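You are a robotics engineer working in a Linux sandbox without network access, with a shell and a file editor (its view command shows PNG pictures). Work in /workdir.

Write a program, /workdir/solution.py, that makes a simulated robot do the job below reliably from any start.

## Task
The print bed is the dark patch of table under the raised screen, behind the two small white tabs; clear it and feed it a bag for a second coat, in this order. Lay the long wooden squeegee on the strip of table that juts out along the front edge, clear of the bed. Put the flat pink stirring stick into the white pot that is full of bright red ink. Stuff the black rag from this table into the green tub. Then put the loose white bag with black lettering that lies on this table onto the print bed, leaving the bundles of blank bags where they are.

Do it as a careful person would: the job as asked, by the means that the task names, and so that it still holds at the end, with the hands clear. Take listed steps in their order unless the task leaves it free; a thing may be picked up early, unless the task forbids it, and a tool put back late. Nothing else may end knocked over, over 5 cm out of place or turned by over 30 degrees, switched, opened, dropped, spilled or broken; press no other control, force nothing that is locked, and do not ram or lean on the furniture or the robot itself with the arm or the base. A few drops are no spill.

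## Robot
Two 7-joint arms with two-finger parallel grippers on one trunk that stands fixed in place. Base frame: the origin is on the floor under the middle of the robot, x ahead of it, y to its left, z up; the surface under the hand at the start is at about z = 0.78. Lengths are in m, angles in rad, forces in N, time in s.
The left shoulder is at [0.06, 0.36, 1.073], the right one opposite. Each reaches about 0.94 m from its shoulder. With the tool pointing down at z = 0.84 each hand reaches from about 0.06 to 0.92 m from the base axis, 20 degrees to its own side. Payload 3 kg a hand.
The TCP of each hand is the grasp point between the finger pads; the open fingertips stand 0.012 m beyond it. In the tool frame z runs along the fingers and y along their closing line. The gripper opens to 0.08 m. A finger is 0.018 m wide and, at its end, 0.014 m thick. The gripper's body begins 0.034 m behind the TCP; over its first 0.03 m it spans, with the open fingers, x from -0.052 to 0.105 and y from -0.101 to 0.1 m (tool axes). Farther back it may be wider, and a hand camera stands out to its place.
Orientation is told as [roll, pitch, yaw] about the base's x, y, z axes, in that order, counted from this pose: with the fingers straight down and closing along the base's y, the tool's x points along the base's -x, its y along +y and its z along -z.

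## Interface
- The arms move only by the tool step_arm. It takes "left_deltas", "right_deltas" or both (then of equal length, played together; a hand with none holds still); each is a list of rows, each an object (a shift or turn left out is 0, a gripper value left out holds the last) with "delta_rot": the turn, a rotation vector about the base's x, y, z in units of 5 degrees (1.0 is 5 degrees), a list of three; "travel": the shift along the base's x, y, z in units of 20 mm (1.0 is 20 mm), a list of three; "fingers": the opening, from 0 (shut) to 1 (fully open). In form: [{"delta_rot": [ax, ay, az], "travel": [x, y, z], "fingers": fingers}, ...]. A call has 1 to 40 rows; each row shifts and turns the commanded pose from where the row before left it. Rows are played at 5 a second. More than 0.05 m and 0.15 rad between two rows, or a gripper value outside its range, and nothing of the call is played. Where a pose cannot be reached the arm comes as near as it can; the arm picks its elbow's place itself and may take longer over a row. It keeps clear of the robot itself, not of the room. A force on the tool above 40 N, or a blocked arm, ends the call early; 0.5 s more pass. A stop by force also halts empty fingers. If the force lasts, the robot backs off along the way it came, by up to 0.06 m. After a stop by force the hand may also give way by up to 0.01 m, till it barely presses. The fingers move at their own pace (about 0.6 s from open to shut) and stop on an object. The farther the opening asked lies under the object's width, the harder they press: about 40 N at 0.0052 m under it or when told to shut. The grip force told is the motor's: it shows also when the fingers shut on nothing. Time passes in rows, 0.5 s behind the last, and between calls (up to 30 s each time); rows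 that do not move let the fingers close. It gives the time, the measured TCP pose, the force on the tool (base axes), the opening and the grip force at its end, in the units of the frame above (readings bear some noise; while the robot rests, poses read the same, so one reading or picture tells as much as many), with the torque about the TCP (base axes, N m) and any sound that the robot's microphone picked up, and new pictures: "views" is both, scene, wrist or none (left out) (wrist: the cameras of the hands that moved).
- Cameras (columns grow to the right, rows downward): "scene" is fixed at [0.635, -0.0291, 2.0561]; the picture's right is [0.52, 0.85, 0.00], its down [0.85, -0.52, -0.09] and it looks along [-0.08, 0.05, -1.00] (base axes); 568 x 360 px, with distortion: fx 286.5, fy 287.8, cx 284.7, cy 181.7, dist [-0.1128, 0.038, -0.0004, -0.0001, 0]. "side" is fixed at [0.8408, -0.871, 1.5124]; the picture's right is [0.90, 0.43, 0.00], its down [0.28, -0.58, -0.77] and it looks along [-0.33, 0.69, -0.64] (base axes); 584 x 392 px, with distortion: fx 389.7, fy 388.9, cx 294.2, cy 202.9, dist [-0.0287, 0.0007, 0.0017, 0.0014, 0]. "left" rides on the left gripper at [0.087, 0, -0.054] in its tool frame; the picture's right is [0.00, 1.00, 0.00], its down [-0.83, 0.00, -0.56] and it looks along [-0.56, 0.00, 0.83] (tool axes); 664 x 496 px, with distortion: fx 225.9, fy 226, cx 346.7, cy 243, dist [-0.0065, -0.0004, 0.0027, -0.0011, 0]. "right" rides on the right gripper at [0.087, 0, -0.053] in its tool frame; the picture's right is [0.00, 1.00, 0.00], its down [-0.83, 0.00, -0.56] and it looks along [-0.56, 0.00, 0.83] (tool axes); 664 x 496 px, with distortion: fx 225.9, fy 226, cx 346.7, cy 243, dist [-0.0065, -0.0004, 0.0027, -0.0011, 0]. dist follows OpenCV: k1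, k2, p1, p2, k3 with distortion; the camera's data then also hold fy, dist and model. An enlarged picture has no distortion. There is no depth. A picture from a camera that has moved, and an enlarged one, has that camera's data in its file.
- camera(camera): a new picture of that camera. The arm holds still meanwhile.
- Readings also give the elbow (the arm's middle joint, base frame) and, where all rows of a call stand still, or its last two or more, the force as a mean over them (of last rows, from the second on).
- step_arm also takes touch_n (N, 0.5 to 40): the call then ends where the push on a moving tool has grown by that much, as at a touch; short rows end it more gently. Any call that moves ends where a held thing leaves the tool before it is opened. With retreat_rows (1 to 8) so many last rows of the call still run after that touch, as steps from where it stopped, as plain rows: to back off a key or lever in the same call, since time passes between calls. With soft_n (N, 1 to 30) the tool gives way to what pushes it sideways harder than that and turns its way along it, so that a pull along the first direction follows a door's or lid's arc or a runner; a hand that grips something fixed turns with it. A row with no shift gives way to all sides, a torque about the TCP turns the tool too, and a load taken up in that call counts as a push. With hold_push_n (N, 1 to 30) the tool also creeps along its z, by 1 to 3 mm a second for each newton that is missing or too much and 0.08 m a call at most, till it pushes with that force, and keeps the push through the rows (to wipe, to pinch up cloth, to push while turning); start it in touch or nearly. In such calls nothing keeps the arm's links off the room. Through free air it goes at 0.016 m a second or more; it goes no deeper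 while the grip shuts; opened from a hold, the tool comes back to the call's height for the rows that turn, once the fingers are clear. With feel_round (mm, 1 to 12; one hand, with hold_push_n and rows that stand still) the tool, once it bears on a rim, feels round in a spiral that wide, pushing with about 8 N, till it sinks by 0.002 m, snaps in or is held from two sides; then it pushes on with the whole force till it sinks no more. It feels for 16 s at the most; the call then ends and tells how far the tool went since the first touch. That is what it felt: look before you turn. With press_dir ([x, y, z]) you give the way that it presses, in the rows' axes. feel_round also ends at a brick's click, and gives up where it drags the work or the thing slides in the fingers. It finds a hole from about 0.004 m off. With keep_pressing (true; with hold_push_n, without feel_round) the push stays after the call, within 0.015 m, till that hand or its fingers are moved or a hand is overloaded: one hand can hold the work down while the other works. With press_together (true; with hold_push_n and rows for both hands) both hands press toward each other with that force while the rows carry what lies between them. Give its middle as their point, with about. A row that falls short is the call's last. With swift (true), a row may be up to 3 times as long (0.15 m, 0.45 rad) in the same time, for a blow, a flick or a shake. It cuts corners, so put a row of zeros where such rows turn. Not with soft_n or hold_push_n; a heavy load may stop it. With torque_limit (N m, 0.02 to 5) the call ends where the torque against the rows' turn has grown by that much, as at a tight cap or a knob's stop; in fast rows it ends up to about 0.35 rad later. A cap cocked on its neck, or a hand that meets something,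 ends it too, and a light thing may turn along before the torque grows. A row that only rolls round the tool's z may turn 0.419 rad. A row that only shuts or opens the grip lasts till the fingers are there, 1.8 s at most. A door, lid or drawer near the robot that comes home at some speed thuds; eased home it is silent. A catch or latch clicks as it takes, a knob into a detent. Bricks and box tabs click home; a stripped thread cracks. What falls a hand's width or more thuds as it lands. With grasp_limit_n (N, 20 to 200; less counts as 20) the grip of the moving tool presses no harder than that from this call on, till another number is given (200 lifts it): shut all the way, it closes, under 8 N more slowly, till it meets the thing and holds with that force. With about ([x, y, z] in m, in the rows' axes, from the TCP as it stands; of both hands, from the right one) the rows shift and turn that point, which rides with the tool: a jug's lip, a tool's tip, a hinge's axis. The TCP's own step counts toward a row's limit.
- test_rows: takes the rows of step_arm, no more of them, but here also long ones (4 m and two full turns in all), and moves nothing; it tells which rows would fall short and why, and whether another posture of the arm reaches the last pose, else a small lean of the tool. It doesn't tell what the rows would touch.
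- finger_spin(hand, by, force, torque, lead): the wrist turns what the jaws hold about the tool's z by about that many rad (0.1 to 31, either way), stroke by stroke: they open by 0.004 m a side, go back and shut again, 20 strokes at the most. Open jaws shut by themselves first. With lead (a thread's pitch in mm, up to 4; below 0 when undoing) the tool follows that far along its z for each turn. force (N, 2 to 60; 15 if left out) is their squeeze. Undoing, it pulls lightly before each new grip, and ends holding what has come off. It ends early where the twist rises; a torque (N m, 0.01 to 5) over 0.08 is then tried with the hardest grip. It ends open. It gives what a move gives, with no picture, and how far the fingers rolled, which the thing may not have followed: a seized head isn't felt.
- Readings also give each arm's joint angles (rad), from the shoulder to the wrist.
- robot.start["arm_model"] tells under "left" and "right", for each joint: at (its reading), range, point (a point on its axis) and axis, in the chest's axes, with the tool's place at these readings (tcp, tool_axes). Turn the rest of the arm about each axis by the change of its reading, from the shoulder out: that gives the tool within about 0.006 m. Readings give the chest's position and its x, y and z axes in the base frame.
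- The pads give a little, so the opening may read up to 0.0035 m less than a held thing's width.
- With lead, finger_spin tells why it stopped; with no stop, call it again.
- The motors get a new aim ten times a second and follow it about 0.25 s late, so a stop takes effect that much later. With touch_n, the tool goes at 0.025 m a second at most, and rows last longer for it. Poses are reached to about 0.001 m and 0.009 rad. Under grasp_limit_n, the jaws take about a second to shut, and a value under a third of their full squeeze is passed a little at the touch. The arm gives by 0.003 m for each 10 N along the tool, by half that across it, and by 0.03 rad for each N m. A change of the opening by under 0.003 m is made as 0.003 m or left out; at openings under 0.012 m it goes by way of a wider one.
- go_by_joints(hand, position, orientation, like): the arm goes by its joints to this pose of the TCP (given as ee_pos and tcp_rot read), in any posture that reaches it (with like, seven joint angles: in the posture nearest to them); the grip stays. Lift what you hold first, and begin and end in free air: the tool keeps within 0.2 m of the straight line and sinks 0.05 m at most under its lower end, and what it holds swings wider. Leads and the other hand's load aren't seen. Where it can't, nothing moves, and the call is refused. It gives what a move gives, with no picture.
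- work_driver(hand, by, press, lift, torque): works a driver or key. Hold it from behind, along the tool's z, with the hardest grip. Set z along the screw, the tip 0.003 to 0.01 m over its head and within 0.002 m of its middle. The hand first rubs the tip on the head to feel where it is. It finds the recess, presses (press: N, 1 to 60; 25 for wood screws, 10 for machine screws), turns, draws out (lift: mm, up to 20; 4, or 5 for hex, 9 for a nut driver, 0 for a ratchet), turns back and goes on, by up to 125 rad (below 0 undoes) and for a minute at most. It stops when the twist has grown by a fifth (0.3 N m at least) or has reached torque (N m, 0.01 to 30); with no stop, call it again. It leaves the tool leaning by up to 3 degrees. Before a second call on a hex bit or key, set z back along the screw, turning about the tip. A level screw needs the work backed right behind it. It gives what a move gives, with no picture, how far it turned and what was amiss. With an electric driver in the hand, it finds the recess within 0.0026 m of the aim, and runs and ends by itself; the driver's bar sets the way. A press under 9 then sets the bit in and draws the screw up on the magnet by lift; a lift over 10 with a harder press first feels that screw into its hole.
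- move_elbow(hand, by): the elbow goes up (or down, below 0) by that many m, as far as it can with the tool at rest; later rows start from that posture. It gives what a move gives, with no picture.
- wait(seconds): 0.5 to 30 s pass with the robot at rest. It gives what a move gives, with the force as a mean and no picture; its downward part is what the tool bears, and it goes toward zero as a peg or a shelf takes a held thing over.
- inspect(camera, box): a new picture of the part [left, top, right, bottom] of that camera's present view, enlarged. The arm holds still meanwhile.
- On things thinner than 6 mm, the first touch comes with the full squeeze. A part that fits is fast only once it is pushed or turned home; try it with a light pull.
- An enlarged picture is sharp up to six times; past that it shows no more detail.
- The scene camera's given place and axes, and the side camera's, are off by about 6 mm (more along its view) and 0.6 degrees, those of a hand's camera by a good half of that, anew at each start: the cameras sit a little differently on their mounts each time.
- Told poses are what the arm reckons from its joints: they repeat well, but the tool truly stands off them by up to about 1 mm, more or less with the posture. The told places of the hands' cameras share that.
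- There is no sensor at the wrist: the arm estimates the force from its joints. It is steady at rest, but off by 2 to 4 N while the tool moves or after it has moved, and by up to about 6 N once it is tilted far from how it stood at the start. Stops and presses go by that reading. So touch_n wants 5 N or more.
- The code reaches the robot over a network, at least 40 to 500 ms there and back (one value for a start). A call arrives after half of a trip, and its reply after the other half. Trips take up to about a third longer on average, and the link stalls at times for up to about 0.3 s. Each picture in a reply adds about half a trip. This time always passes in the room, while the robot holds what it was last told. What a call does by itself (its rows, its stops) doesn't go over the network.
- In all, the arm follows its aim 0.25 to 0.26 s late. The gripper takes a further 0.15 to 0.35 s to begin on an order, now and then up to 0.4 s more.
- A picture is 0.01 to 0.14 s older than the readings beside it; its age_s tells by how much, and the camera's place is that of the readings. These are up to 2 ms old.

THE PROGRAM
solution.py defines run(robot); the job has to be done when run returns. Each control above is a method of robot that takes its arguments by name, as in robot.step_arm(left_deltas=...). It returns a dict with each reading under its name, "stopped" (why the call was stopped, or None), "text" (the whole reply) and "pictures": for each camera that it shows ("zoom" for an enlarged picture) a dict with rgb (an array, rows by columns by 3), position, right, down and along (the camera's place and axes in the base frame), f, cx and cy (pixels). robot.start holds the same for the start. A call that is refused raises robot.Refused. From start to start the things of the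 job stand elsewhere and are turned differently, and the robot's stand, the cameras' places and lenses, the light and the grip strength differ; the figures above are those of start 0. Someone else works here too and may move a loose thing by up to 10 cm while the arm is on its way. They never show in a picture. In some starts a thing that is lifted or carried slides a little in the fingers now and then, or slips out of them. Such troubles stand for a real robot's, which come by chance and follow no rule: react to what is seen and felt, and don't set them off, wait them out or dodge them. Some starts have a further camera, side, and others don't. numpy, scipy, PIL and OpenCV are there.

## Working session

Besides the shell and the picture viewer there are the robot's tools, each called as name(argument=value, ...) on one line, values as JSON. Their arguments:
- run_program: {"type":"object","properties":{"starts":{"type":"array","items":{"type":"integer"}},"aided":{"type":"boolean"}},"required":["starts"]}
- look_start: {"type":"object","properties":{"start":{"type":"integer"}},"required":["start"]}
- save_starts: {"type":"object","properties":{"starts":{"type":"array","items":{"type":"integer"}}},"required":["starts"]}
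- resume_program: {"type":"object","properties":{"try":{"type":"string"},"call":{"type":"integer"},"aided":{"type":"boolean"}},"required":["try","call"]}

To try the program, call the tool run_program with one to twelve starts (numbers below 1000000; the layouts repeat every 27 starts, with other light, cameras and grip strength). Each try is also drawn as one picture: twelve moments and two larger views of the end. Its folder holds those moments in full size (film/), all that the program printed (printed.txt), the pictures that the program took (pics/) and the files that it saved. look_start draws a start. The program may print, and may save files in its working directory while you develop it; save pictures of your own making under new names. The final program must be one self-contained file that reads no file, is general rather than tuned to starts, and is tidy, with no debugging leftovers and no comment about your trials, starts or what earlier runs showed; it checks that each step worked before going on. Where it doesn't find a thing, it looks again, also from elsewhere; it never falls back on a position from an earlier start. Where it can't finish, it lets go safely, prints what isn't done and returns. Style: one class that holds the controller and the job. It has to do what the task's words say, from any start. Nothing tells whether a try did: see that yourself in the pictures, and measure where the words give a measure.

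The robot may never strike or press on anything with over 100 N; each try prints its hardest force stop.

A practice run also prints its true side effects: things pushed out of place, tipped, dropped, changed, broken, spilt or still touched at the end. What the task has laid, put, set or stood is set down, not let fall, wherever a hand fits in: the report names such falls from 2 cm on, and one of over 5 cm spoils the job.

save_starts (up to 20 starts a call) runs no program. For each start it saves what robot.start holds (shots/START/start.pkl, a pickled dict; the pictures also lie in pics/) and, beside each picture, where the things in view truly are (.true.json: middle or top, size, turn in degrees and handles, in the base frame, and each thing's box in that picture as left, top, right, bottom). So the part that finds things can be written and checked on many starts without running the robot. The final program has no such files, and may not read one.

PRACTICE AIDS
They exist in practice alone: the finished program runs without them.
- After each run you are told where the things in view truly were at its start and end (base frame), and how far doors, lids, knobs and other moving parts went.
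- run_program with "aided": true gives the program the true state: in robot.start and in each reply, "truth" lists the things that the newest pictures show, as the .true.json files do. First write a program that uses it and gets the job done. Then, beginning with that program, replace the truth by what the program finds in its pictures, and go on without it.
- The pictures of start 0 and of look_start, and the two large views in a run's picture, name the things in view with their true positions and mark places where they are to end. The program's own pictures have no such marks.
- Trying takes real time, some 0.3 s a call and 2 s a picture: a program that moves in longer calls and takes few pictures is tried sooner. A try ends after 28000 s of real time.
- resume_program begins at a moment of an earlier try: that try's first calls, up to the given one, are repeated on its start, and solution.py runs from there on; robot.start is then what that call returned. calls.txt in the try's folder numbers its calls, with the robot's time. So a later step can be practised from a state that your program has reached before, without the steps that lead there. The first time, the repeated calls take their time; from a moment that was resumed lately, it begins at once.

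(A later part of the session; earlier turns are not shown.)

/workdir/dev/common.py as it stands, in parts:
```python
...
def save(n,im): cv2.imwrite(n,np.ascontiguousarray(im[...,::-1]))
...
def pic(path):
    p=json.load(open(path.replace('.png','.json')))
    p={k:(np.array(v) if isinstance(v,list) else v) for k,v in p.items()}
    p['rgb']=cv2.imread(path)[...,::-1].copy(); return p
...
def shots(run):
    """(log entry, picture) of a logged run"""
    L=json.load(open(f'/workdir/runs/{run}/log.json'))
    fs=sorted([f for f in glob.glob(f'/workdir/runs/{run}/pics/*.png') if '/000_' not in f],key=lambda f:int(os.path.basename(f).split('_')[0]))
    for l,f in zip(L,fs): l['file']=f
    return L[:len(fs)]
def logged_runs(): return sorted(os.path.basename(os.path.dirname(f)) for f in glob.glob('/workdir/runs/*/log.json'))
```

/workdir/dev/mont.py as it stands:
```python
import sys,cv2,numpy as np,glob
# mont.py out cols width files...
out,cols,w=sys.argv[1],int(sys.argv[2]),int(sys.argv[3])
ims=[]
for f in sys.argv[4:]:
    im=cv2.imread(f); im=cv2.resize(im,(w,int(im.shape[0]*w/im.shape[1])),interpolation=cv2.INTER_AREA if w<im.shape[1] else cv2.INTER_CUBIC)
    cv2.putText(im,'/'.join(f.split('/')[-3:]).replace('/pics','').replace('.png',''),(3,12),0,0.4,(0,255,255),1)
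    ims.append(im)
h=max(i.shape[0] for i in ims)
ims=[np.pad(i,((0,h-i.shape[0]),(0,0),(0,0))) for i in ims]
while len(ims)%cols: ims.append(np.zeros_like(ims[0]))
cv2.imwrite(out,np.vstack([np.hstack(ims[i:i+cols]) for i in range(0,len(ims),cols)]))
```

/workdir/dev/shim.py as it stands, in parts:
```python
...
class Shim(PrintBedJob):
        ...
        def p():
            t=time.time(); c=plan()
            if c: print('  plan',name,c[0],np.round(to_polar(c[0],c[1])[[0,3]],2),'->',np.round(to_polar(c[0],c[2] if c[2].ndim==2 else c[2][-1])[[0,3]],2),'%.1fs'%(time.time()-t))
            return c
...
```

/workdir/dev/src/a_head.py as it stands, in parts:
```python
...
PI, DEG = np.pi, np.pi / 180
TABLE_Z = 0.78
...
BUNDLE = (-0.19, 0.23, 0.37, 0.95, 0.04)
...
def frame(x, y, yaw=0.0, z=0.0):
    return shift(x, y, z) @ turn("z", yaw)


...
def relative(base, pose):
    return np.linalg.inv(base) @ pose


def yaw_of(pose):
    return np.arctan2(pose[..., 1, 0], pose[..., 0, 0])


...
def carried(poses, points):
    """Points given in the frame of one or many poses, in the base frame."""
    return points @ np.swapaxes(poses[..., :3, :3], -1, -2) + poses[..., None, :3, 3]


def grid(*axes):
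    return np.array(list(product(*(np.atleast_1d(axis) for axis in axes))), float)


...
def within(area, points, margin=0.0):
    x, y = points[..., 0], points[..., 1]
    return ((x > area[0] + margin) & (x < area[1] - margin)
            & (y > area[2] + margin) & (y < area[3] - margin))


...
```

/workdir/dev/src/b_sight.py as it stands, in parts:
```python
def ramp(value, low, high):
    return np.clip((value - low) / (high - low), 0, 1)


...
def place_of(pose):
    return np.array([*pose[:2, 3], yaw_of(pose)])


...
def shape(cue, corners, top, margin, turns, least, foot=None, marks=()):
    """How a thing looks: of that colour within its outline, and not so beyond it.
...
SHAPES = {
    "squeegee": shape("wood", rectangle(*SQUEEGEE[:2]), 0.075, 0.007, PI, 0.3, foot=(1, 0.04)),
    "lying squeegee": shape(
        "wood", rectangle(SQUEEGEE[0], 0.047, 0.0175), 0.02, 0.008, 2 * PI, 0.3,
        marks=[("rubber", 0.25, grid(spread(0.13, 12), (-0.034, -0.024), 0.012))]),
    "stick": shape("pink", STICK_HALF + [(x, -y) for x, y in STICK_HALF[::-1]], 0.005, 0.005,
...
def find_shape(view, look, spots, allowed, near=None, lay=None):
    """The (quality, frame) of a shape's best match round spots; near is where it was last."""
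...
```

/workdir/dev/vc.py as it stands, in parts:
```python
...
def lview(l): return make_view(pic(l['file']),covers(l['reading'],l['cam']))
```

```bash
cd /workdir && cat dev/shim.py dev/common.py dev/vc.py dev/v1.py dev/build_aided.sh dev/bx.sh dev/show.py
```

```text
import json, time
NAMES={'squeegee':'long squeegee','stick':'pink ink stirrer','rag':'black rag','pot':'red ink pot','tub':'green tub','bag':'freshly printed carrier bag'}
class Shim(PrintBedJob):
    def __init__(s,robot):
        super().__init__(robot); s.log=[]; s.T={}; s.upd(); s.tt=time.time()
    def upd(s):
        for x in s.reading.get('truth',[]): s.T[x['name']]=x
    def call(s,control,**a):
        a={k:v for k,v in a.items() if v is not None}
        r=super().call(control,**a); s.upd()
        if r['stopped'] and 'as much as was asked' not in r['stopped']: print('   STOP',r['t'],r['stopped'][:110])
        if control=='test_rows' and 'fall short' in r['text']: print('   TEST',r['text'][:150])
        return r
    def snap(s,cam,what,box=None):
        r=s.call('camera',camera=cam) if box is None else s.call('inspect',camera=cam,box=box)
        s.log.append(dict(cam=cam,what=what,truth=r['truth'],all=dict(s.T),reading={k:v for k,v in s.reading.items() if k.startswith(('left_','right_'))},prior={k:v.tolist() for k,v in s.at.items()},table=None if s.table is None else s.table.tolist()))
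        json.dump(s.log,open('log.json','w'))
        return list(r['pictures'].values())[0]
    def true(s,name):
        x=s.T[NAMES[name]]
        if name=='bag':
            C=np.array(x['own_corners']); m=(C[1]+C[2])/2; u=(C[0]+C[3])/2-m; yaw=np.arctan2(u[1],u[0])
            s.at[name]=frame(m[0],m[1],yaw,TABLE_Z)@shift(BAG[0]/2)
        elif name=='rag': s.at[name]=frame(*x['centre'][:2],yaw_of(s.table),TABLE_Z)
        else:
            yaw=x['yaw']*DEG if name in('squeegee','stick') else 0
            if name=='squeegee':
                s.upright=x['tilt']<45
                if name in s.at and abs(wrap(yaw-yaw_of(s.at[name])))>PI/2: yaw+=PI
            s.at[name]=frame(*x['centre'][:2],yaw,TABLE_Z)
    def overview(s,what):
        s.park()
        p=s.snap('scene',what)
        P=carried(s.table,grid((-0.55,0.3),(-0.6,0.45),0))-p['position']
        uv=np.stack([p['cx']+p['f']*(P@p['right'])/(P@p['along']),p['cy']+p['f']*(P@p['down'])/(P@p['along'])],1)
        s.snap('scene',what,[int(max(uv[:,0].min(),0)),int(max(uv[:,1].min(),0)),int(min(uv[:,0].max(),568)),int(min(uv[:,1].max(),360))])
        s.snap('left',what); s.snap('right',what)
    def take_stock(s):
        s.park()
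        b=s.T['print bed']; s.table=frame(*b['top'][:2],(b['yaw']+90)*DEG,TABLE_Z)
        s.overview('stock')
        for n in NAMES: s.true(n)
        s.survey('survey')
        return True
    def survey(s,what,y=-0.05):
        goal=s.table@tool(-0.2,y,0.5,0,12*DEG)
        hand=min(SIDE,key=lambda h:arm_shape(h,goal)[1]+(0.12 if h=='left' else 0))
        s.make_way_for(hand); s.travel(hand,drawn_in(hand,goal),opening=0.08); s.snap(hand,what)
    def feed_bag(s):
        s.overview('cleared'); s.survey('survey cleared')
        return super().feed_bag()
    def seek(s,name):
        s.overview('seek '+name); s.true(name)
    def look_at(s,hand,name):
        old=s.at.get(name)
        s.snap(hand,name); s.true(name)
        d=gap(old,s.at[name]) if old is not None else (0,0)
        if d[0]>0.003 or d[1]>0.03: print('  look',s.reading['t'],hand,name,'moved %.3f %.0f'%(d[0],d[1]/DEG))
    def look_past_stick(s,hand,in_hand):
        s.look_at(hand,'pot')
        print('   stick in hand off',np.round((s.pose(hand)@in_hand@shift(z=.0035))[:3,3]-s.T[NAMES['stick']]['centre'],3),s.T[NAMES['stick']]['tilt'])
        return in_hand
    def stick_stands_in_pot(s,hand=None):
        if hand is None: s.overview('stick in pot')
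        else: s.snap(hand,'stick in pot')
        x=s.T[NAMES['stick']]; s.true('pot'); ok=x['tilt']>30 and np.linalg.norm(np.array(x['centre'][:2])-s.at['pot'][:2,3])<0.05
        if ok:
            d=np.array(x['centre'][:2])-s.at['pot'][:2,3]
            s.at['stick in pot']=frame(*s.at['pot'][:2,3],np.arctan2(d[1],d[0]),TABLE_Z)@shift(0.04)
        return ok
    def rag_lies_in_tub(s,hand):
        s.move(hand,drawn_in(hand,raised(s.pose(hand),0.12)),opening=0.08)
        s.snap(hand,'rag in tub'); x=s.T[NAMES['rag']]; print('   rag',x['centre'],x['top_z'])
        return x['top_z']<0.89 and np.linalg.norm(np.array(x['centre'][:2])-s.at['tub'][:2,3])<0.05
    def approach(s,name,plan,opening,hover):
        def p():
            t=time.time(); c=plan()
            if c: print('  plan',name,c[0],np.round(to_polar(c[0],c[1])[[0,3]],2),'->',np.round(to_polar(c[0],c[2] if c[2].ndim==2 else c[2][-1])[[0,3]],2),'%.1fs'%(time.time()-t))
            return c
        return super().approach(name,p,opening,hover)
    def take(s,hand,name,*a):
        if name in('stick','rag'): pass
        r=super().take(hand,name,*a); print('  took',name,s.width(hand),np.round(s.pose(hand)[2,3],4)); return r
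    def over_tub(s,hand):
        s.snap(hand,'rag held'); return super().over_tub(hand)
def run(robot):
    j=Shim(robot); j.work(); j.overview('end'); print('real %.0fs'%(time.time()-j.tt))
import pickle, json, numpy as np, cv2
def load(s):
    d=pickle.load(open(f'/workdir/shots/{s}/start.pkl','rb'))
    t=json.load(open(f'/workdir/shots/{s}/pics/000_scene.true.json'))['things']
    T={x['name']:x for x in t}
    for c in ['left','right','side']:
        try:
            for x in json.load(open(f'/workdir/shots/{s}/pics/000_{c}.true.json'))['things']:
                T.setdefault(x['name'],x)
        except FileNotFoundError: pass
    return d,T
def proj(p,P):
    P=np.asarray(P,float)-np.asarray(p['position'])
    x=P@np.asarray(p['right']);y=P@np.asarray(p['down']);z=P@np.asarray(p['along'])
    z=np.where(z>1e-3,z,np.nan)
    x=x/z;y=y/z
    k=p.get('dist')
    if k is not None:
        r2=x*x+y*y
        r=1+k[0]*r2+k[1]*r2*r2+k[4]*r2**3
        x,y=x*r+2*k[2]*x*y+k[3]*(r2+2*x*x), y*r+k[2]*(r2+2*y*y)+2*k[3]*x*y
    return np.stack([p['cx']+p['f']*x,p['cy']+p.get('fy',p['f'])*y],-1)
def ortho(p,z=0.78,x0=0.0,x1=1.3,y0=-1.3,y1=1.1,res=0.002):
    # image: up = +x, left = +y
    xs=np.arange(x1,x0,-res);ys=np.arange(y1,y0,-res)
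    X,Y=np.meshgrid(xs,ys,indexing='ij')
    uv=proj(p,np.stack([X,Y,np.full_like(X,z)],-1)).astype(np.float32)
    uv=np.nan_to_num(uv,nan=-1)
    return cv2.remap(np.ascontiguousarray(p['rgb']),uv[...,0],uv[...,1],cv2.INTER_CUBIC)
def save(n,im): cv2.imwrite(n,np.ascontiguousarray(im[...,::-1]))
def tframe(T):
    b=T['print bed']; a=np.radians(b['yaw']+90)
    R=np.array([[np.cos(a),-np.sin(a)],[np.sin(a),np.cos(a)]])
    return np.array(b['top'][:2]),R
def ortho_t(p,o,R,z=0.78,x0=-0.7,x1=0.5,y0=-1.25,y1=1.1,res=0.0015,interp=cv2.INTER_CUBIC):
    xs=np.arange(x1,x0,-res);ys=np.arange(y1,y0,-res)
    X,Y=np.meshgrid(xs,ys,indexing='ij')
    P=np.stack([X,Y],-1)@R.T+o
    uv=proj(p,np.concatenate([P,np.full(X.shape+(1,),z)],-1)).astype(np.float32)
    uv=np.nan_to_num(uv,nan=-1)
    h,w=p['rgb'].shape[:2]
    ok=(uv[...,0]>=0)&(uv[...,0]<w-1)&(uv[...,1]>=0)&(uv[...,1]<h-1)
    return cv2.remap(np.ascontiguousarray(p['rgb']),uv[...,0],uv[...,1],interp),ok
def ray(p,u,v):
    pts=np.array([[[u,v]]],float)
    K=np.array([[p['f'],0,p['cx']],[0,p.get('fy',p['f']),p['cy']],[0,0,1]])
    x,y=cv2.undistortPoints(pts,K,np.asarray(p.get('dist',np.zeros(5)),float))[0,0]
    return np.asarray(p['along'])+x*np.asarray(p['right'])+y*np.asarray(p['down'])
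def tri(obs):
    A=np.zeros((3,3));b=np.zeros(3)
    for p,u,v in obs:
        r=ray(p,u,v);r/=np.linalg.norm(r);M=np.eye(3)-np.outer(r,r);A+=M;b+=M@p['position']
    return np.linalg.solve(A,b)
def pk(run,n): return pickle.load(open(f'/workdir/runs/{run}/p_{n}.pkl','rb'))[0]
def pic(path):
    p=json.load(open(path.replace('.png','.json')))
    p={k:(np.array(v) if isinstance(v,list) else v) for k,v in p.items()}
    p['rgb']=cv2.imread(path)[...,::-1].copy(); return p
import glob, os
def shots(run):
    """(log entry, picture) of a logged run"""
    L=json.load(open(f'/workdir/runs/{run}/log.json'))
    fs=sorted([f for f in glob.glob(f'/workdir/runs/{run}/pics/*.png') if '/000_' not in f],key=lambda f:int(os.path.basename(f).split('_')[0]))
    for l,f in zip(L,fs): l['file']=f
    return L[:len(fs)]
def logged_runs(): return sorted(os.path.basename(os.path.dirname(f)) for f in glob.glob('/workdir/runs/*/log.json'))
import sys,time; sys.path.insert(0,'dev')
from common import *
exec(open('dev/src/a_head.py').read()); exec(open('dev/src/b_sight.py').read())
def tcp(r,h):
    p=shift(*r[h+'_ee_pos']); p[:3,:3]=Rotation.from_euler('xyz',r[h+'_tcp_rot']).as_matrix(); return p@DOWN
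def covers(r,cam):
    if cam in SIDE: return hand_covers(tcp(r,cam),r[cam+'_width'])
    return [c for h in SIDE for c in arm_covers(h,tcp(r,h),np.array(r[h+'_elbow']))]
def lview(l): return make_view(pic(l['file']),covers(l['reading'],l['cam']))
exec(open('dev/vc.py').read())
def cases():
    for s in range(40):
        d,T=load(s); o,R=tframe(T); yield s,[make_view(d['pictures'][c],covers(d,c)) for c in ('scene','left','right')],frame(*o,np.arctan2(R[1,0],R[0,0]),TABLE_Z)
    for r in logged_runs():
        L=[l for l in shots(r) if l['what']=='stock' and not l['file'].endswith('zoom.png')]
        if L: yield r,[lview(l) for l in L],np.array(L[0]['table'])
E=[]
for s,v,tab in cases():
    t=time.time(); q,f=guess_table(v); e=place_of(relative(tab,f)); q2,f=fit_table(v,f,0.096); e2=place_of(relative(tab,f)); q3,f=fit_table(v[:1],tab,0.036); e3=place_of(relative(tab,f)); E.append([e2,e3])
    print(s,'%.2f'%q,np.round(e*(1000,1000,1/DEG),1),'%.2f'%q2,np.round(e2*(1000,1000,1/DEG),1),'%.2f'%q3,np.round(e3*(1000,1000,1/DEG),1),'%.1fs'%(time.time()-t))
print(np.median(E,0))
for r in logged_runs():
    for l in shots(r):
        if l['what'].startswith('survey'):
            tab=np.array(l['table']); q,f=fit_table([lview(l)],tab@shift(0.015,-0.02),0.036); print(r,l['what'],'%.2f'%q,np.round(place_of(relative(tab,f))*(1000,1000,1/DEG),1))
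#!/bin/sh
cd /workdir && cat dev/src/a_head.py dev/src/c_motion.py dev/src/e_job.py dev/shim.py > solution.py && python -c "import ast;ast.parse(open('solution.py').read())"
#!/bin/sh
cd /workdir && cat dev/src/a_head.py dev/src/c_motion.py dev/src/e_job.py dev/shim.py dev/xbag.py dev/$1.py > solution.py && python -c "import ast;ast.parse(open('solution.py').read())"
import sys,subprocess; sys.path.insert(0,'dev')
from common import *
what,pref,cols,w=sys.argv[1].split(','),sys.argv[2],sys.argv[3],sys.argv[4]
fs=[l['file'] for r in logged_runs() if r.startswith(pref) for l in shots(r) if l['what'] in what]
if len(sys.argv)>5: fs=eval('fs['+sys.argv[5]+']')
print(len(fs)); subprocess.run(['python','dev/mont.py','out/m.png',cols,w]+fs)
```

View /workdir/start0/pics/000_scene.png

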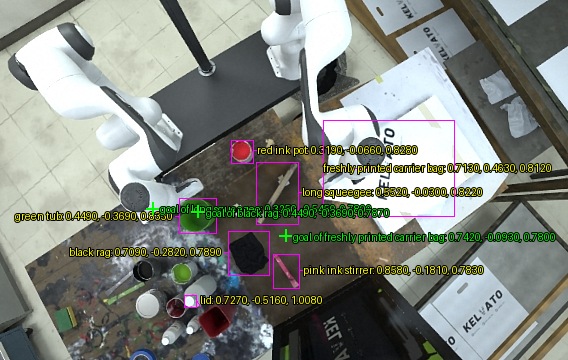

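```bash
cd /workdir && python dev/show.py "survey,survey cleared" 01 4 500 && ls runs
```

```text
16
003_start0
004_start11
005_start0
005_start11
006_start0
007_start11
008_start0
009_start0
010_start0
011_start0
012_start1
012_start10
012_start11
012_start2
012_start25
012_start7
013_start11
014_start11
```

View /workdir/out/m.png

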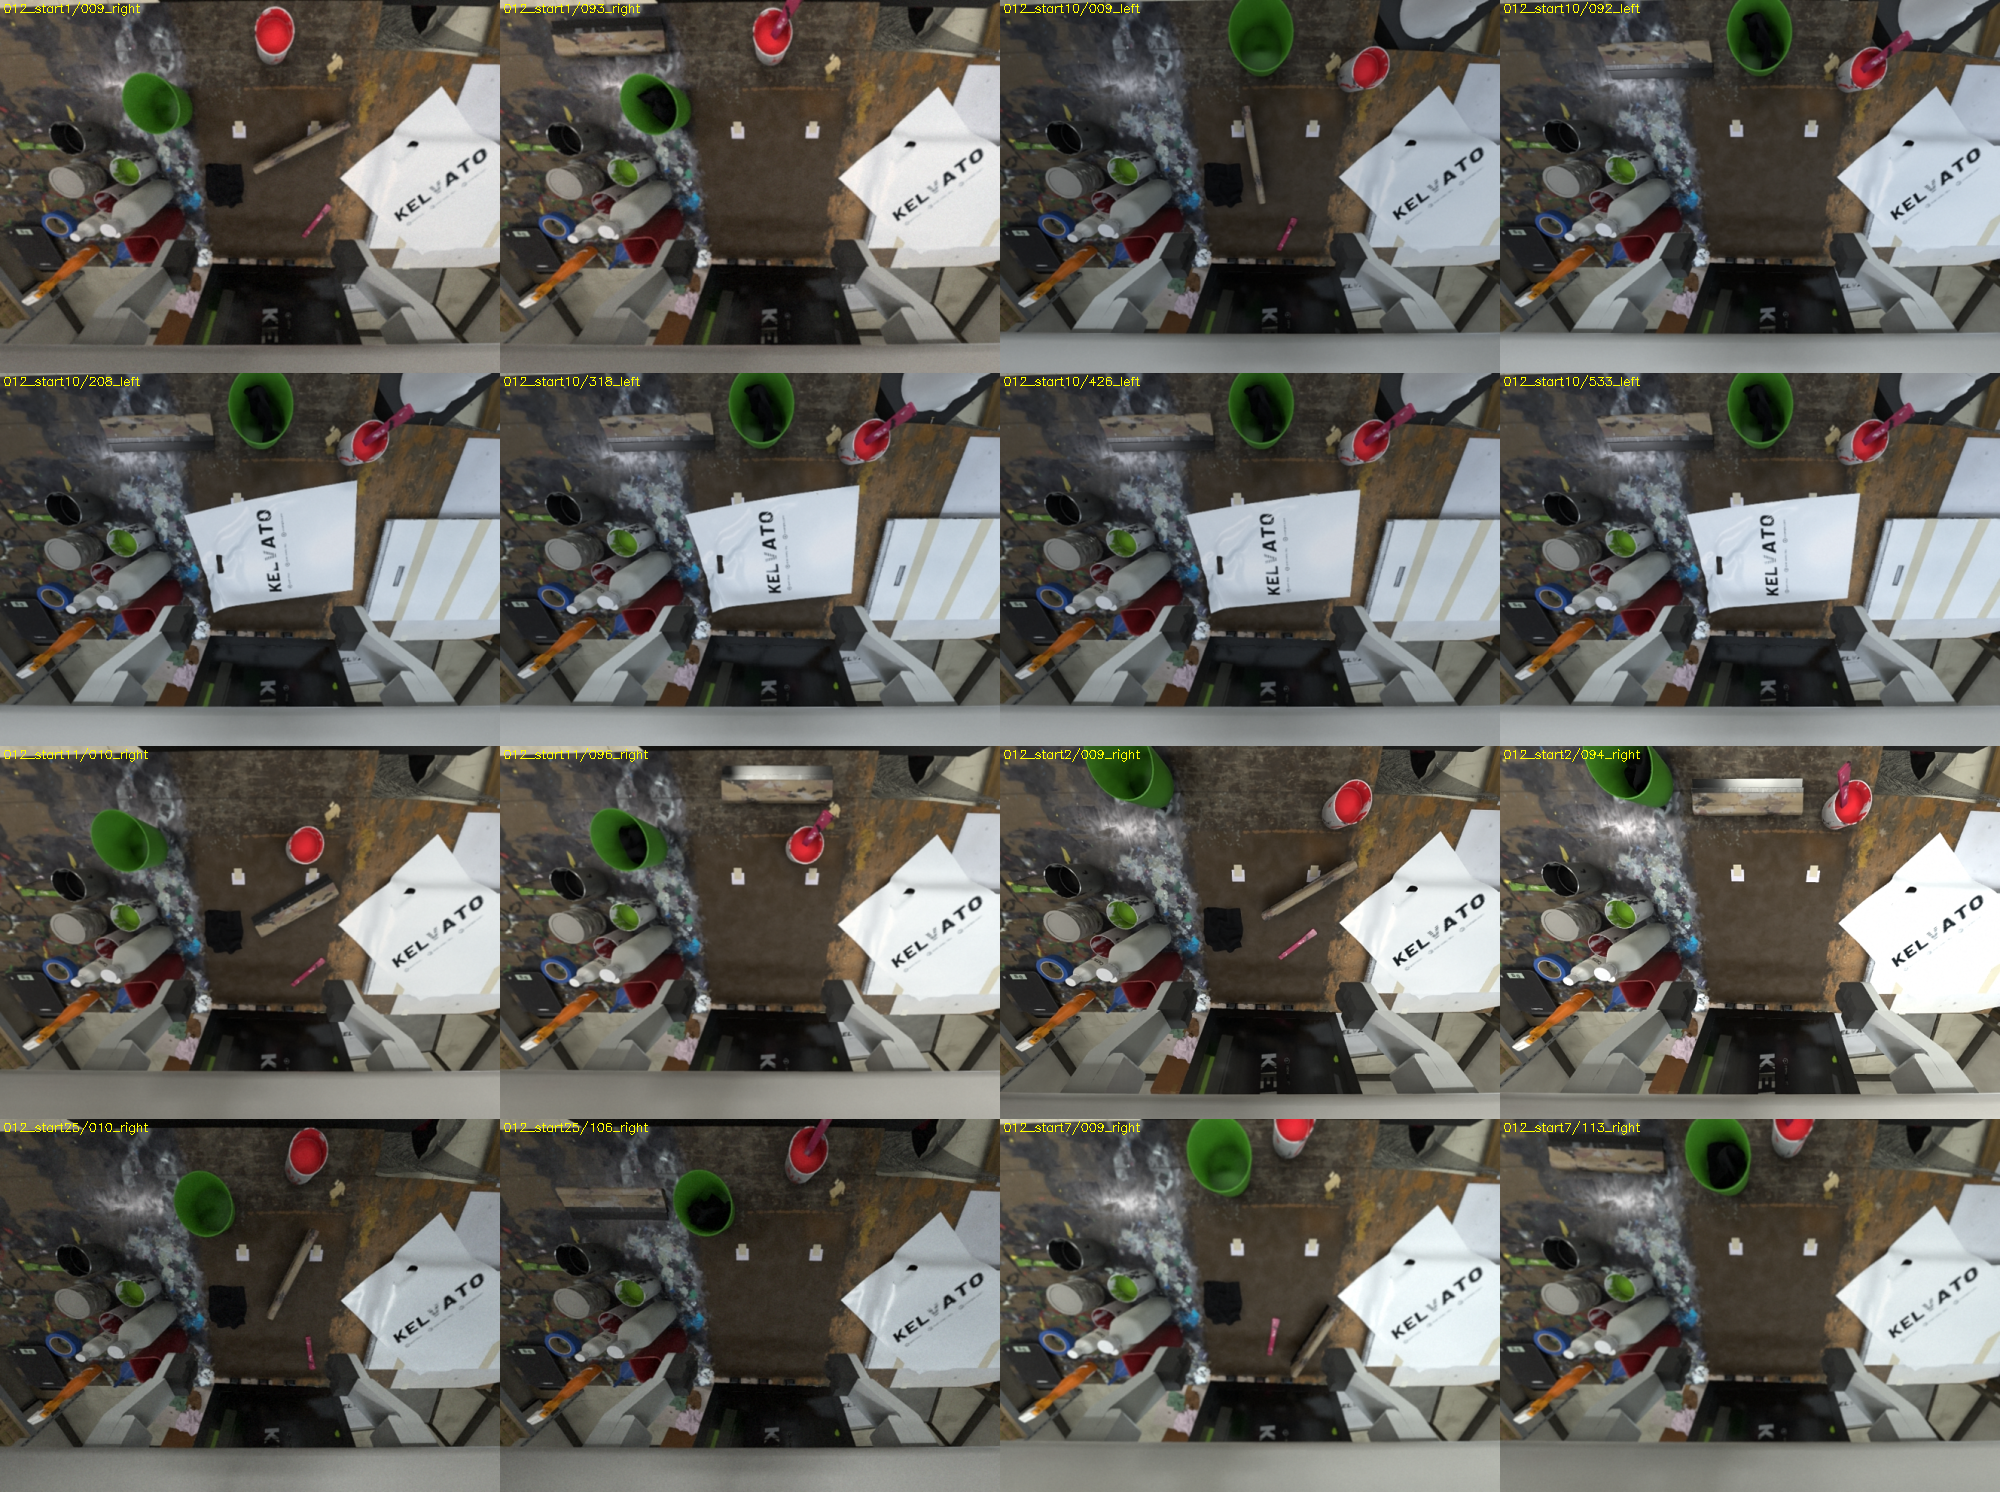

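```bash
cd /workdir && cat > dev/v2.py <<'EOF'
exec(open('dev/vc.py').read())
NAMES={'squeegee':'long squeegee','stick':'pink ink stirrer','rag':'black rag','pot':'red ink pot','tub':'green tub','bag':'freshly printed carrier bag'}
def true(l,name):
    T=dict(l['all']); T.update({x['name']:x for x in l['truth']}); x=T[NAMES[name]]; tab=np.array(l['table'])
    if name=='bag':
        C=np.array(x['own_corners']); m=(C[1]+C[2])/2; u=(C[0]+C[3])/2-m; c=C.mean(0)
        return frame(c[0],c[1],np.arctan2(u[1],u[0]),TABLE_Z),x
    if name=='rag': return frame(*x['centre'][:2],yaw_of(tab),TABLE_Z),x
    return frame(*x['centre'][:2],x['yaw']*DEG if name in('squeegee','stick') else 0,TABLE_Z),x
AREA=(-0.56,0.29,-0.75,0.45)
def run_case(l,v,name,whole=True):
    tab=np.array(l['table']); tr,x=true(l,name)
    area=(-0.3,0.3,-0.3,0.8) if name=='bag' else AREA
    spots=lambda step: carried(tab,grid(np.arange(area[0],area[1],step),np.arange(area[2],area[3],step),0))
    inv=np.linalg.inv(tab)
    allowed=lambda p: within(area,carried(inv,p))
    lay=None
    if name=='bag':
        def lay(p):
            q=p@inv[:3,:3].T+inv[:3,3]
            d=np.hypot(np.maximum(np.maximum(BUNDLE[0]-q[...,0],q[...,0]-BUNDLE[1]),0),np.maximum(BUNDLE[2]-q[...,1],0))
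            return p+(0,0,0.04)*ramp(d,0.1,0)[...,None]
    out=[]
    for sh in ([name] if name!='squeegee' else ['squeegee','lying squeegee']):
        t=time.time(); q,f=find_shape(v,SHAPES[sh],spots,allowed,None,lay); t=time.time()-t
        if f is None: out.append('%-14s none'%sh); continue
        e=place_of(relative(tr,f)); tu=SHAPES[sh]['turns']
        e[2]=(e[2]+PI/2)%PI-PI/2 if tu and name!='stick' and name!='bag' else (e[2] if tu else 0)
        out.append('%-14s q %.2f err %5.0f %5.0f %4.0f  %.1fs'%(sh,q,e[0]*1000,e[1]*1000,e[2]/DEG,t))
    return ' | '.join(out)+(' tilt %.0f'%x['tilt'] if name in('squeegee','stick') else '')
if __name__=='__main__':
    whats=sys.argv[1].split(','); names=sys.argv[2].split(','); cams=sys.argv[3].split(',') if len(sys.argv)>3 else None
    for r in logged_runs():
        n=0
        for l in shots(r):
            if l['what'] in whats and (not cams or any(l['file'].endswith(c+'.png') for c in cams)):
                n+=1
                if n>8: break
                v=lview(l)
                for name in names: print(r[4:],os.path.basename(l['file'])[:-4].ljust(10),'d %.2f'%np.linalg.norm(v['eye']-true(l,name)[0][:3,3]),run_case(l,v,name))
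EOF
python dev/v2.py survey squeegee,stick,rag,pot,tub,bag
```

```text
start1 009_right  d 0.59 squeegee       q 0.53 err    -6     4   -0  1.7s | lying squeegee q 0.56 err   691   -76    0  1.7s tilt 0
start1 009_right  d 0.72 stick          q 0.74 err     1    -5    1  0.2s tilt 0
start1 009_right  d 0.63 rag            q 0.89 err    -5     5   -5  0.0s
start1 009_right  d 0.60 pot            q 0.99 err    -0     2    0  0.0s
start1 009_right  d 0.64 tub            q 0.87 err     1     6    0  0.0s
start1 009_right  d 0.87 bag            q 0.51 err     3    -4   -2  1.0s
start10 009_left   d 0.58 squeegee       q 0.70 err    18     0   -0  1.1s | lying squeegee q 0.44 err    17   387  -50  1.0s tilt 0
start10 009_left   d 0.74 stick          q 0.55 err    -1    -0    1  0.2s tilt 0
start10 009_left   d 0.63 rag            q 0.86 err    -9     3   -4  0.0s
start10 009_left   d 0.63 pot            q 0.96 err    -3    -2    0  0.0s
start10 009_left   d 0.59 tub            q 0.89 err     2     4    0  0.0s
start10 009_left   d 0.87 bag            q 0.51 err     1     2   -0  1.0s
start11 010_right  d 0.60 squeegee       q 0.47 err   -15     4    2  1.5s | lying squeegee q 1.02 err    -1    -0    1  1.7s tilt 84
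start11 010_right  d 0.73 stick          q 0.74 err     2    -2    0  0.2s tilt 0
start11 010_right  d 0.64 rag            q 0.89 err    -5     5   -5  0.0s
start11 010_right  d 0.58 pot            q 1.00 err     1    -1    0  0.0s
start11 010_right  d 0.67 tub            q 0.97 err     5     9    0  0.0s
start11 010_right  d 0.87 bag            q 0.49 err     1     3   -0  1.0s
start2 009_right  d 0.59 squeegee       q 0.55 err    10    -1   -0  1.5s | lying squeegee q 0.56 err  -705   151   -4  1.3s tilt 1
start2 009_right  d 0.66 stick          q 0.66 err     4     2   -0  0.1s tilt 0
start2 009_right  d 0.64 rag            q 0.85 err   -13     0   -4  0.0s
start2 009_right  d 0.62 pot            q 0.92 err    -7     7    0  0.0s
start2 009_right  d 0.67 tub            q 0.88 err    -4     6    0  0.0s
start2 009_right  d 0.87 bag            q 0.51 err     3     5   -1  0.8s
start25 010_right  d 0.59 squeegee       q 0.55 err    -2    -0   -1  1.2s | lying squeegee q 0.48 err   450  -476  -40  1.2s tilt 0
start25 010_right  d 0.76 stick          q 0.84 err    -7    -2    1  0.2s tilt 0
start25 010_right  d 0.64 rag            q 0.88 err   -12     1   -2  0.0s
start25 010_right  d 0.60 pot            q 0.98 err    -2    -1    0  0.0s
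start25 010_right  d 0.59 tub            q 0.96 err    -2     3    0  0.0s
start25 010_right  d 0.88 bag            q 0.54 err    -7    -2   -0  1.0s
start7 009_right  d 0.71 squeegee       q 0.37 err    -0    -3   -1  1.2s | lying squeegee q 0.49 err   256  -685  -38  1.0s tilt 0
start7 009_right  d 0.69 stick          q 0.72 err     5     5    0  0.2s tilt 0
start7 009_right  d 0.64 rag            q 0.89 err   -13    -2   -6  0.0s
start7 009_right  d 0.62 pot            q 0.99 err    -0    -1    0  0.0s
start7 009_right  d 0.60 tub            q 0.87 err     1     3    0  0.0s
start7 009_right  d 0.87 bag            q 0.49 err    -5    -1   -1  0.8s
```

```bash
cd /workdir && cat > dev/v3.py <<'EOF'
exec(open('dev/vc.py').read())
whats=sys.argv[1].split(','); cue=sys.argv[2].split(','); sl=sys.argv[3]; cols=int(sys.argv[4]); crop=eval(sys.argv[5]) if len(sys.argv)>5 else None; W=int(sys.argv[6]) if len(sys.argv)>6 else 500
Ls=[l for r in logged_runs() for l in shots(r) if l['what'] in whats]
Ls=eval('Ls['+sl+']'); tiles=[]
for l in Ls:
    v=lview(l); im=pic(l['file'])['rgb']
    for t in [im]+[np.dstack([(v[c]*255*(0.5+0.5*v['seen'])).astype(np.uint8)]*3) for c in cue]:
        if crop: t=t[crop[1]:crop[3],crop[0]:crop[2]]
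        t=cv2.resize(np.ascontiguousarray(t),(W,int(W*t.shape[0]/t.shape[1])),interpolation=cv2.INTER_CUBIC); cv2.putText(t,l['file'].split('runs/')[1][4:].replace('/pics',''),(2,12),0,0.45,(255,255,0)); tiles.append(t)
while len(tiles)%cols: tiles.append(tiles[0]*0)
save('out/m.png',np.vstack([np.hstack(tiles[i:i+cols]) for i in range(0,len(tiles),cols)]))
EOF
python dev/v3.py survey wood : 4 "(150,0,520,360)" 480
```

```text
(no output)
```

View /workdir/out/m.png

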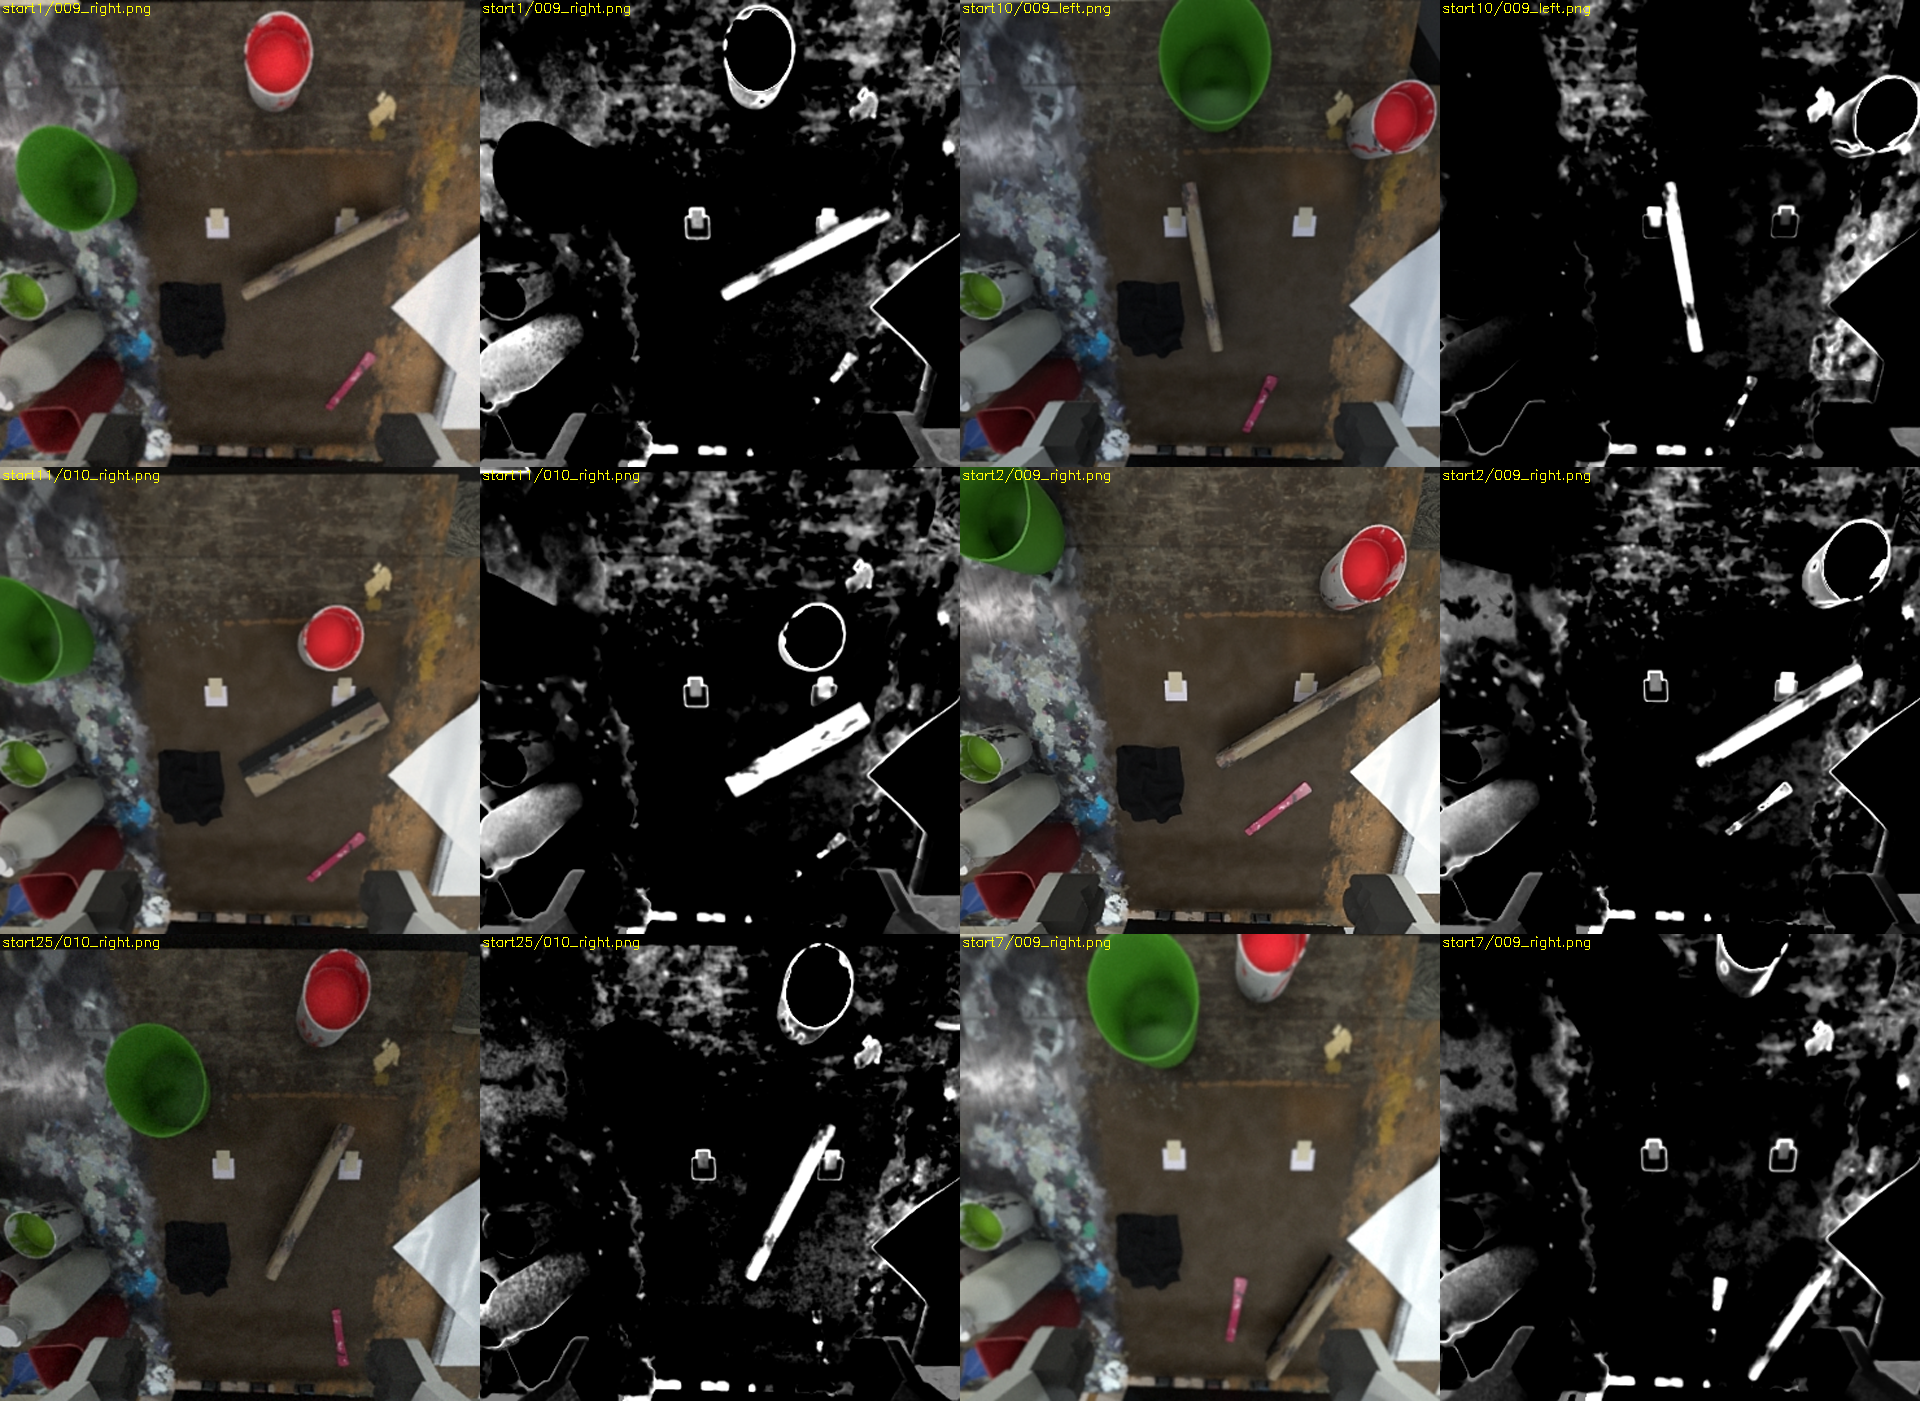

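```bash
cd /workdir && python dev/v2.py squeegee squeegee; python dev/v3.py squeegee wood 0:12 6 None 330
```

```text
start0 011_right  d 0.31 squeegee       q 0.79 err    -7    -0    0  0.6s | lying squeegee q 0.47 err   344  -541  -61  0.7s tilt 0
start0 013_right  d 0.21 squeegee       q 0.77 err   -22     1   -1  0.2s | lying squeegee q 0.44 err   -56    11   -0  0.4s tilt 0
start0 028_right  d 0.29 squeegee       q 0.54 err   -46    28   -0  0.3s | lying squeegee q 0.84 err    -1    -2    0  0.2s tilt 84
start1 013_right  d 0.29 squeegee       q 0.82 err    -9    -2    1  0.6s | lying squeegee q 0.48 err  -437   -90  -24  0.7s tilt 0
start1 015_right  d 0.20 squeegee       q 0.67 err   -34    -1    1  0.3s | lying squeegee q 0.47 err  -167    11    0  0.5s tilt 0
start1 030_right  d 0.29 squeegee       q 0.60 err    64    29   -0  0.3s | lying squeegee q 0.91 err     9    -2   -0  0.4s tilt 84
start10 014_left   d 0.29 squeegee       q 0.86 err    23    -1    0  0.7s | lying squeegee q 0.47 err  -362  -448   52  0.7s tilt 0
start10 016_left   d 0.19 squeegee       q 0.74 err   -16    -1    1  0.3s | lying squeegee q 0.68 err  -316   491  -49  0.5s tilt 0
start10 031_left   d 0.29 squeegee       q 0.60 err    49    28   -0  0.9s | lying squeegee q 0.94 err     8    -3   -0  0.6s tilt 84
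start11 016_left   d 0.25 squeegee       q 0.52 err   -60    14   -0  0.7s | lying squeegee q 1.08 err     2    -2    1  0.8s tilt 84
start11 018_left   d 0.16 squeegee       q 0.84 err  -121    12   -0  0.2s | lying squeegee q 0.98 err    -4    -3    1  0.4s tilt 84
start11 034_left   d 0.26 squeegee       q 0.50 err   -61    16    0  0.5s | lying squeegee q 1.04 err    -3    -2    0  0.7s tilt 84
start2 014_left   d 0.29 squeegee       q 0.85 err     0    -1    1  0.8s | lying squeegee q 0.47 err  -729   184  -86  0.8s tilt 1
start2 017_left   d 0.19 squeegee       q 0.78 err     2    -2    0  0.4s | lying squeegee q 0.66 err  -388   -65  -88  0.6s tilt 1
start2 032_left   d 0.28 squeegee       q 0.63 err    59   -28    1  0.5s | lying squeegee q 0.96 err     4     3    1  0.4s tilt 84
start25 015_left   d 0.29 squeegee       q 0.90 err    10    -4   -0  0.8s | lying squeegee q 0.75 err   335  -677  -51  0.8s tilt 0
start25 018_left   d 0.20 squeegee       q 0.85 err    13    -3   -0  0.4s | lying squeegee q 0.47 err   109  -391  -38  0.6s tilt 0
start7 015_left   d 0.32 squeegee       q 0.87 err     1     1   -0  0.4s | lying squeegee q 0.40 err   156  -408   12  0.5s tilt 0
start7 017_left   d 0.21 squeegee       q 0.76 err     2     0    0  0.3s | lying squeegee q 0.31 err   -13   315  -23  0.4s tilt 0
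start7 031_left   d 0.32 squeegee       q 0.85 err     1     1   -0  0.4s | lying squeegee q 0.31 err   212   427  -11  0.5s tilt 0
start7 037_right  d 0.31 squeegee       q 0.87 err     1    -3   -0  0.5s | lying squeegee q 0.47 err   182  -573  -26  0.6s tilt 0
start7 039_right  d 0.21 squeegee       q 0.84 err   -23    -2   -1  0.2s | lying squeegee q 0.46 err   119   240   60  0.3s tilt 0
start7 055_right  d 0.29 squeegee       q 0.51 err    94   -69    2  0.2s | lying squeegee q 0.57 err    -4    -6   -0  0.2s tilt 84
```

View /workdir/out/m.png

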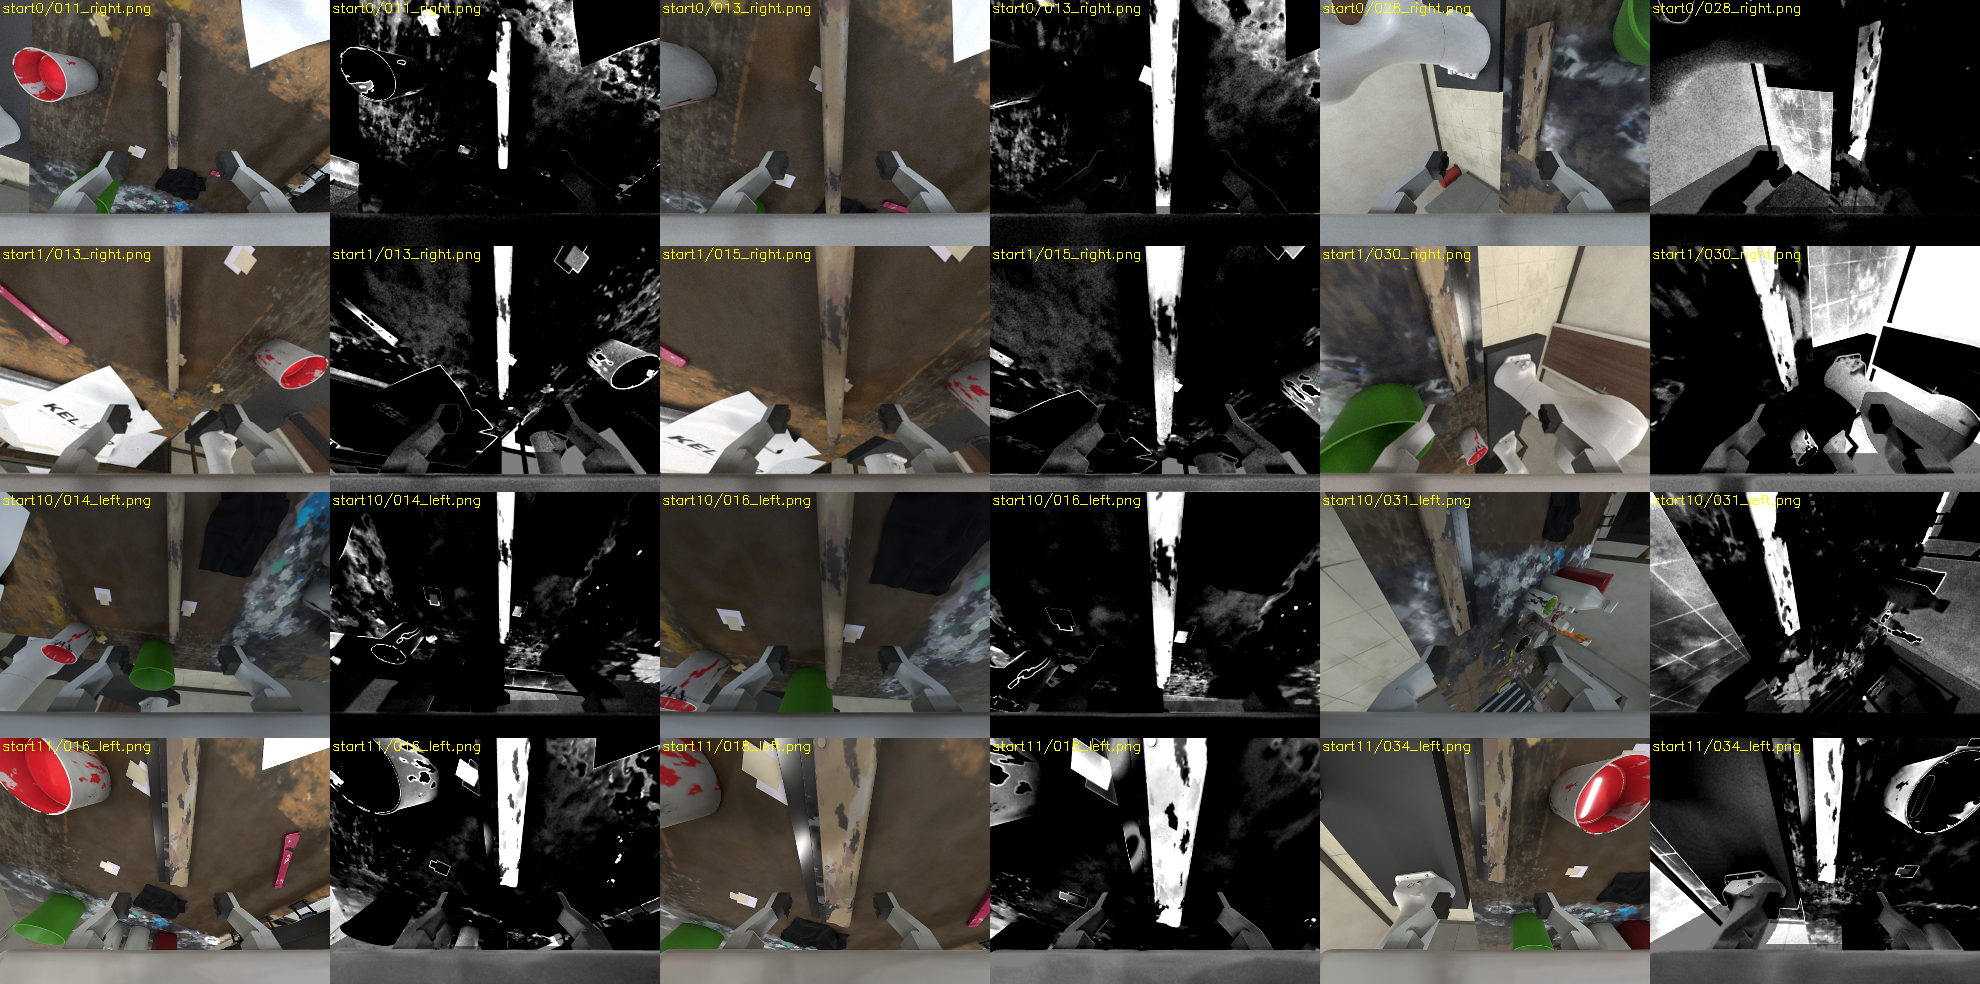

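```bash
cd /workdir && python dev/show.py "pot,stick in pot,rag held,tub,rag in tub" 012 5 400 0:25
```

```text
25
```

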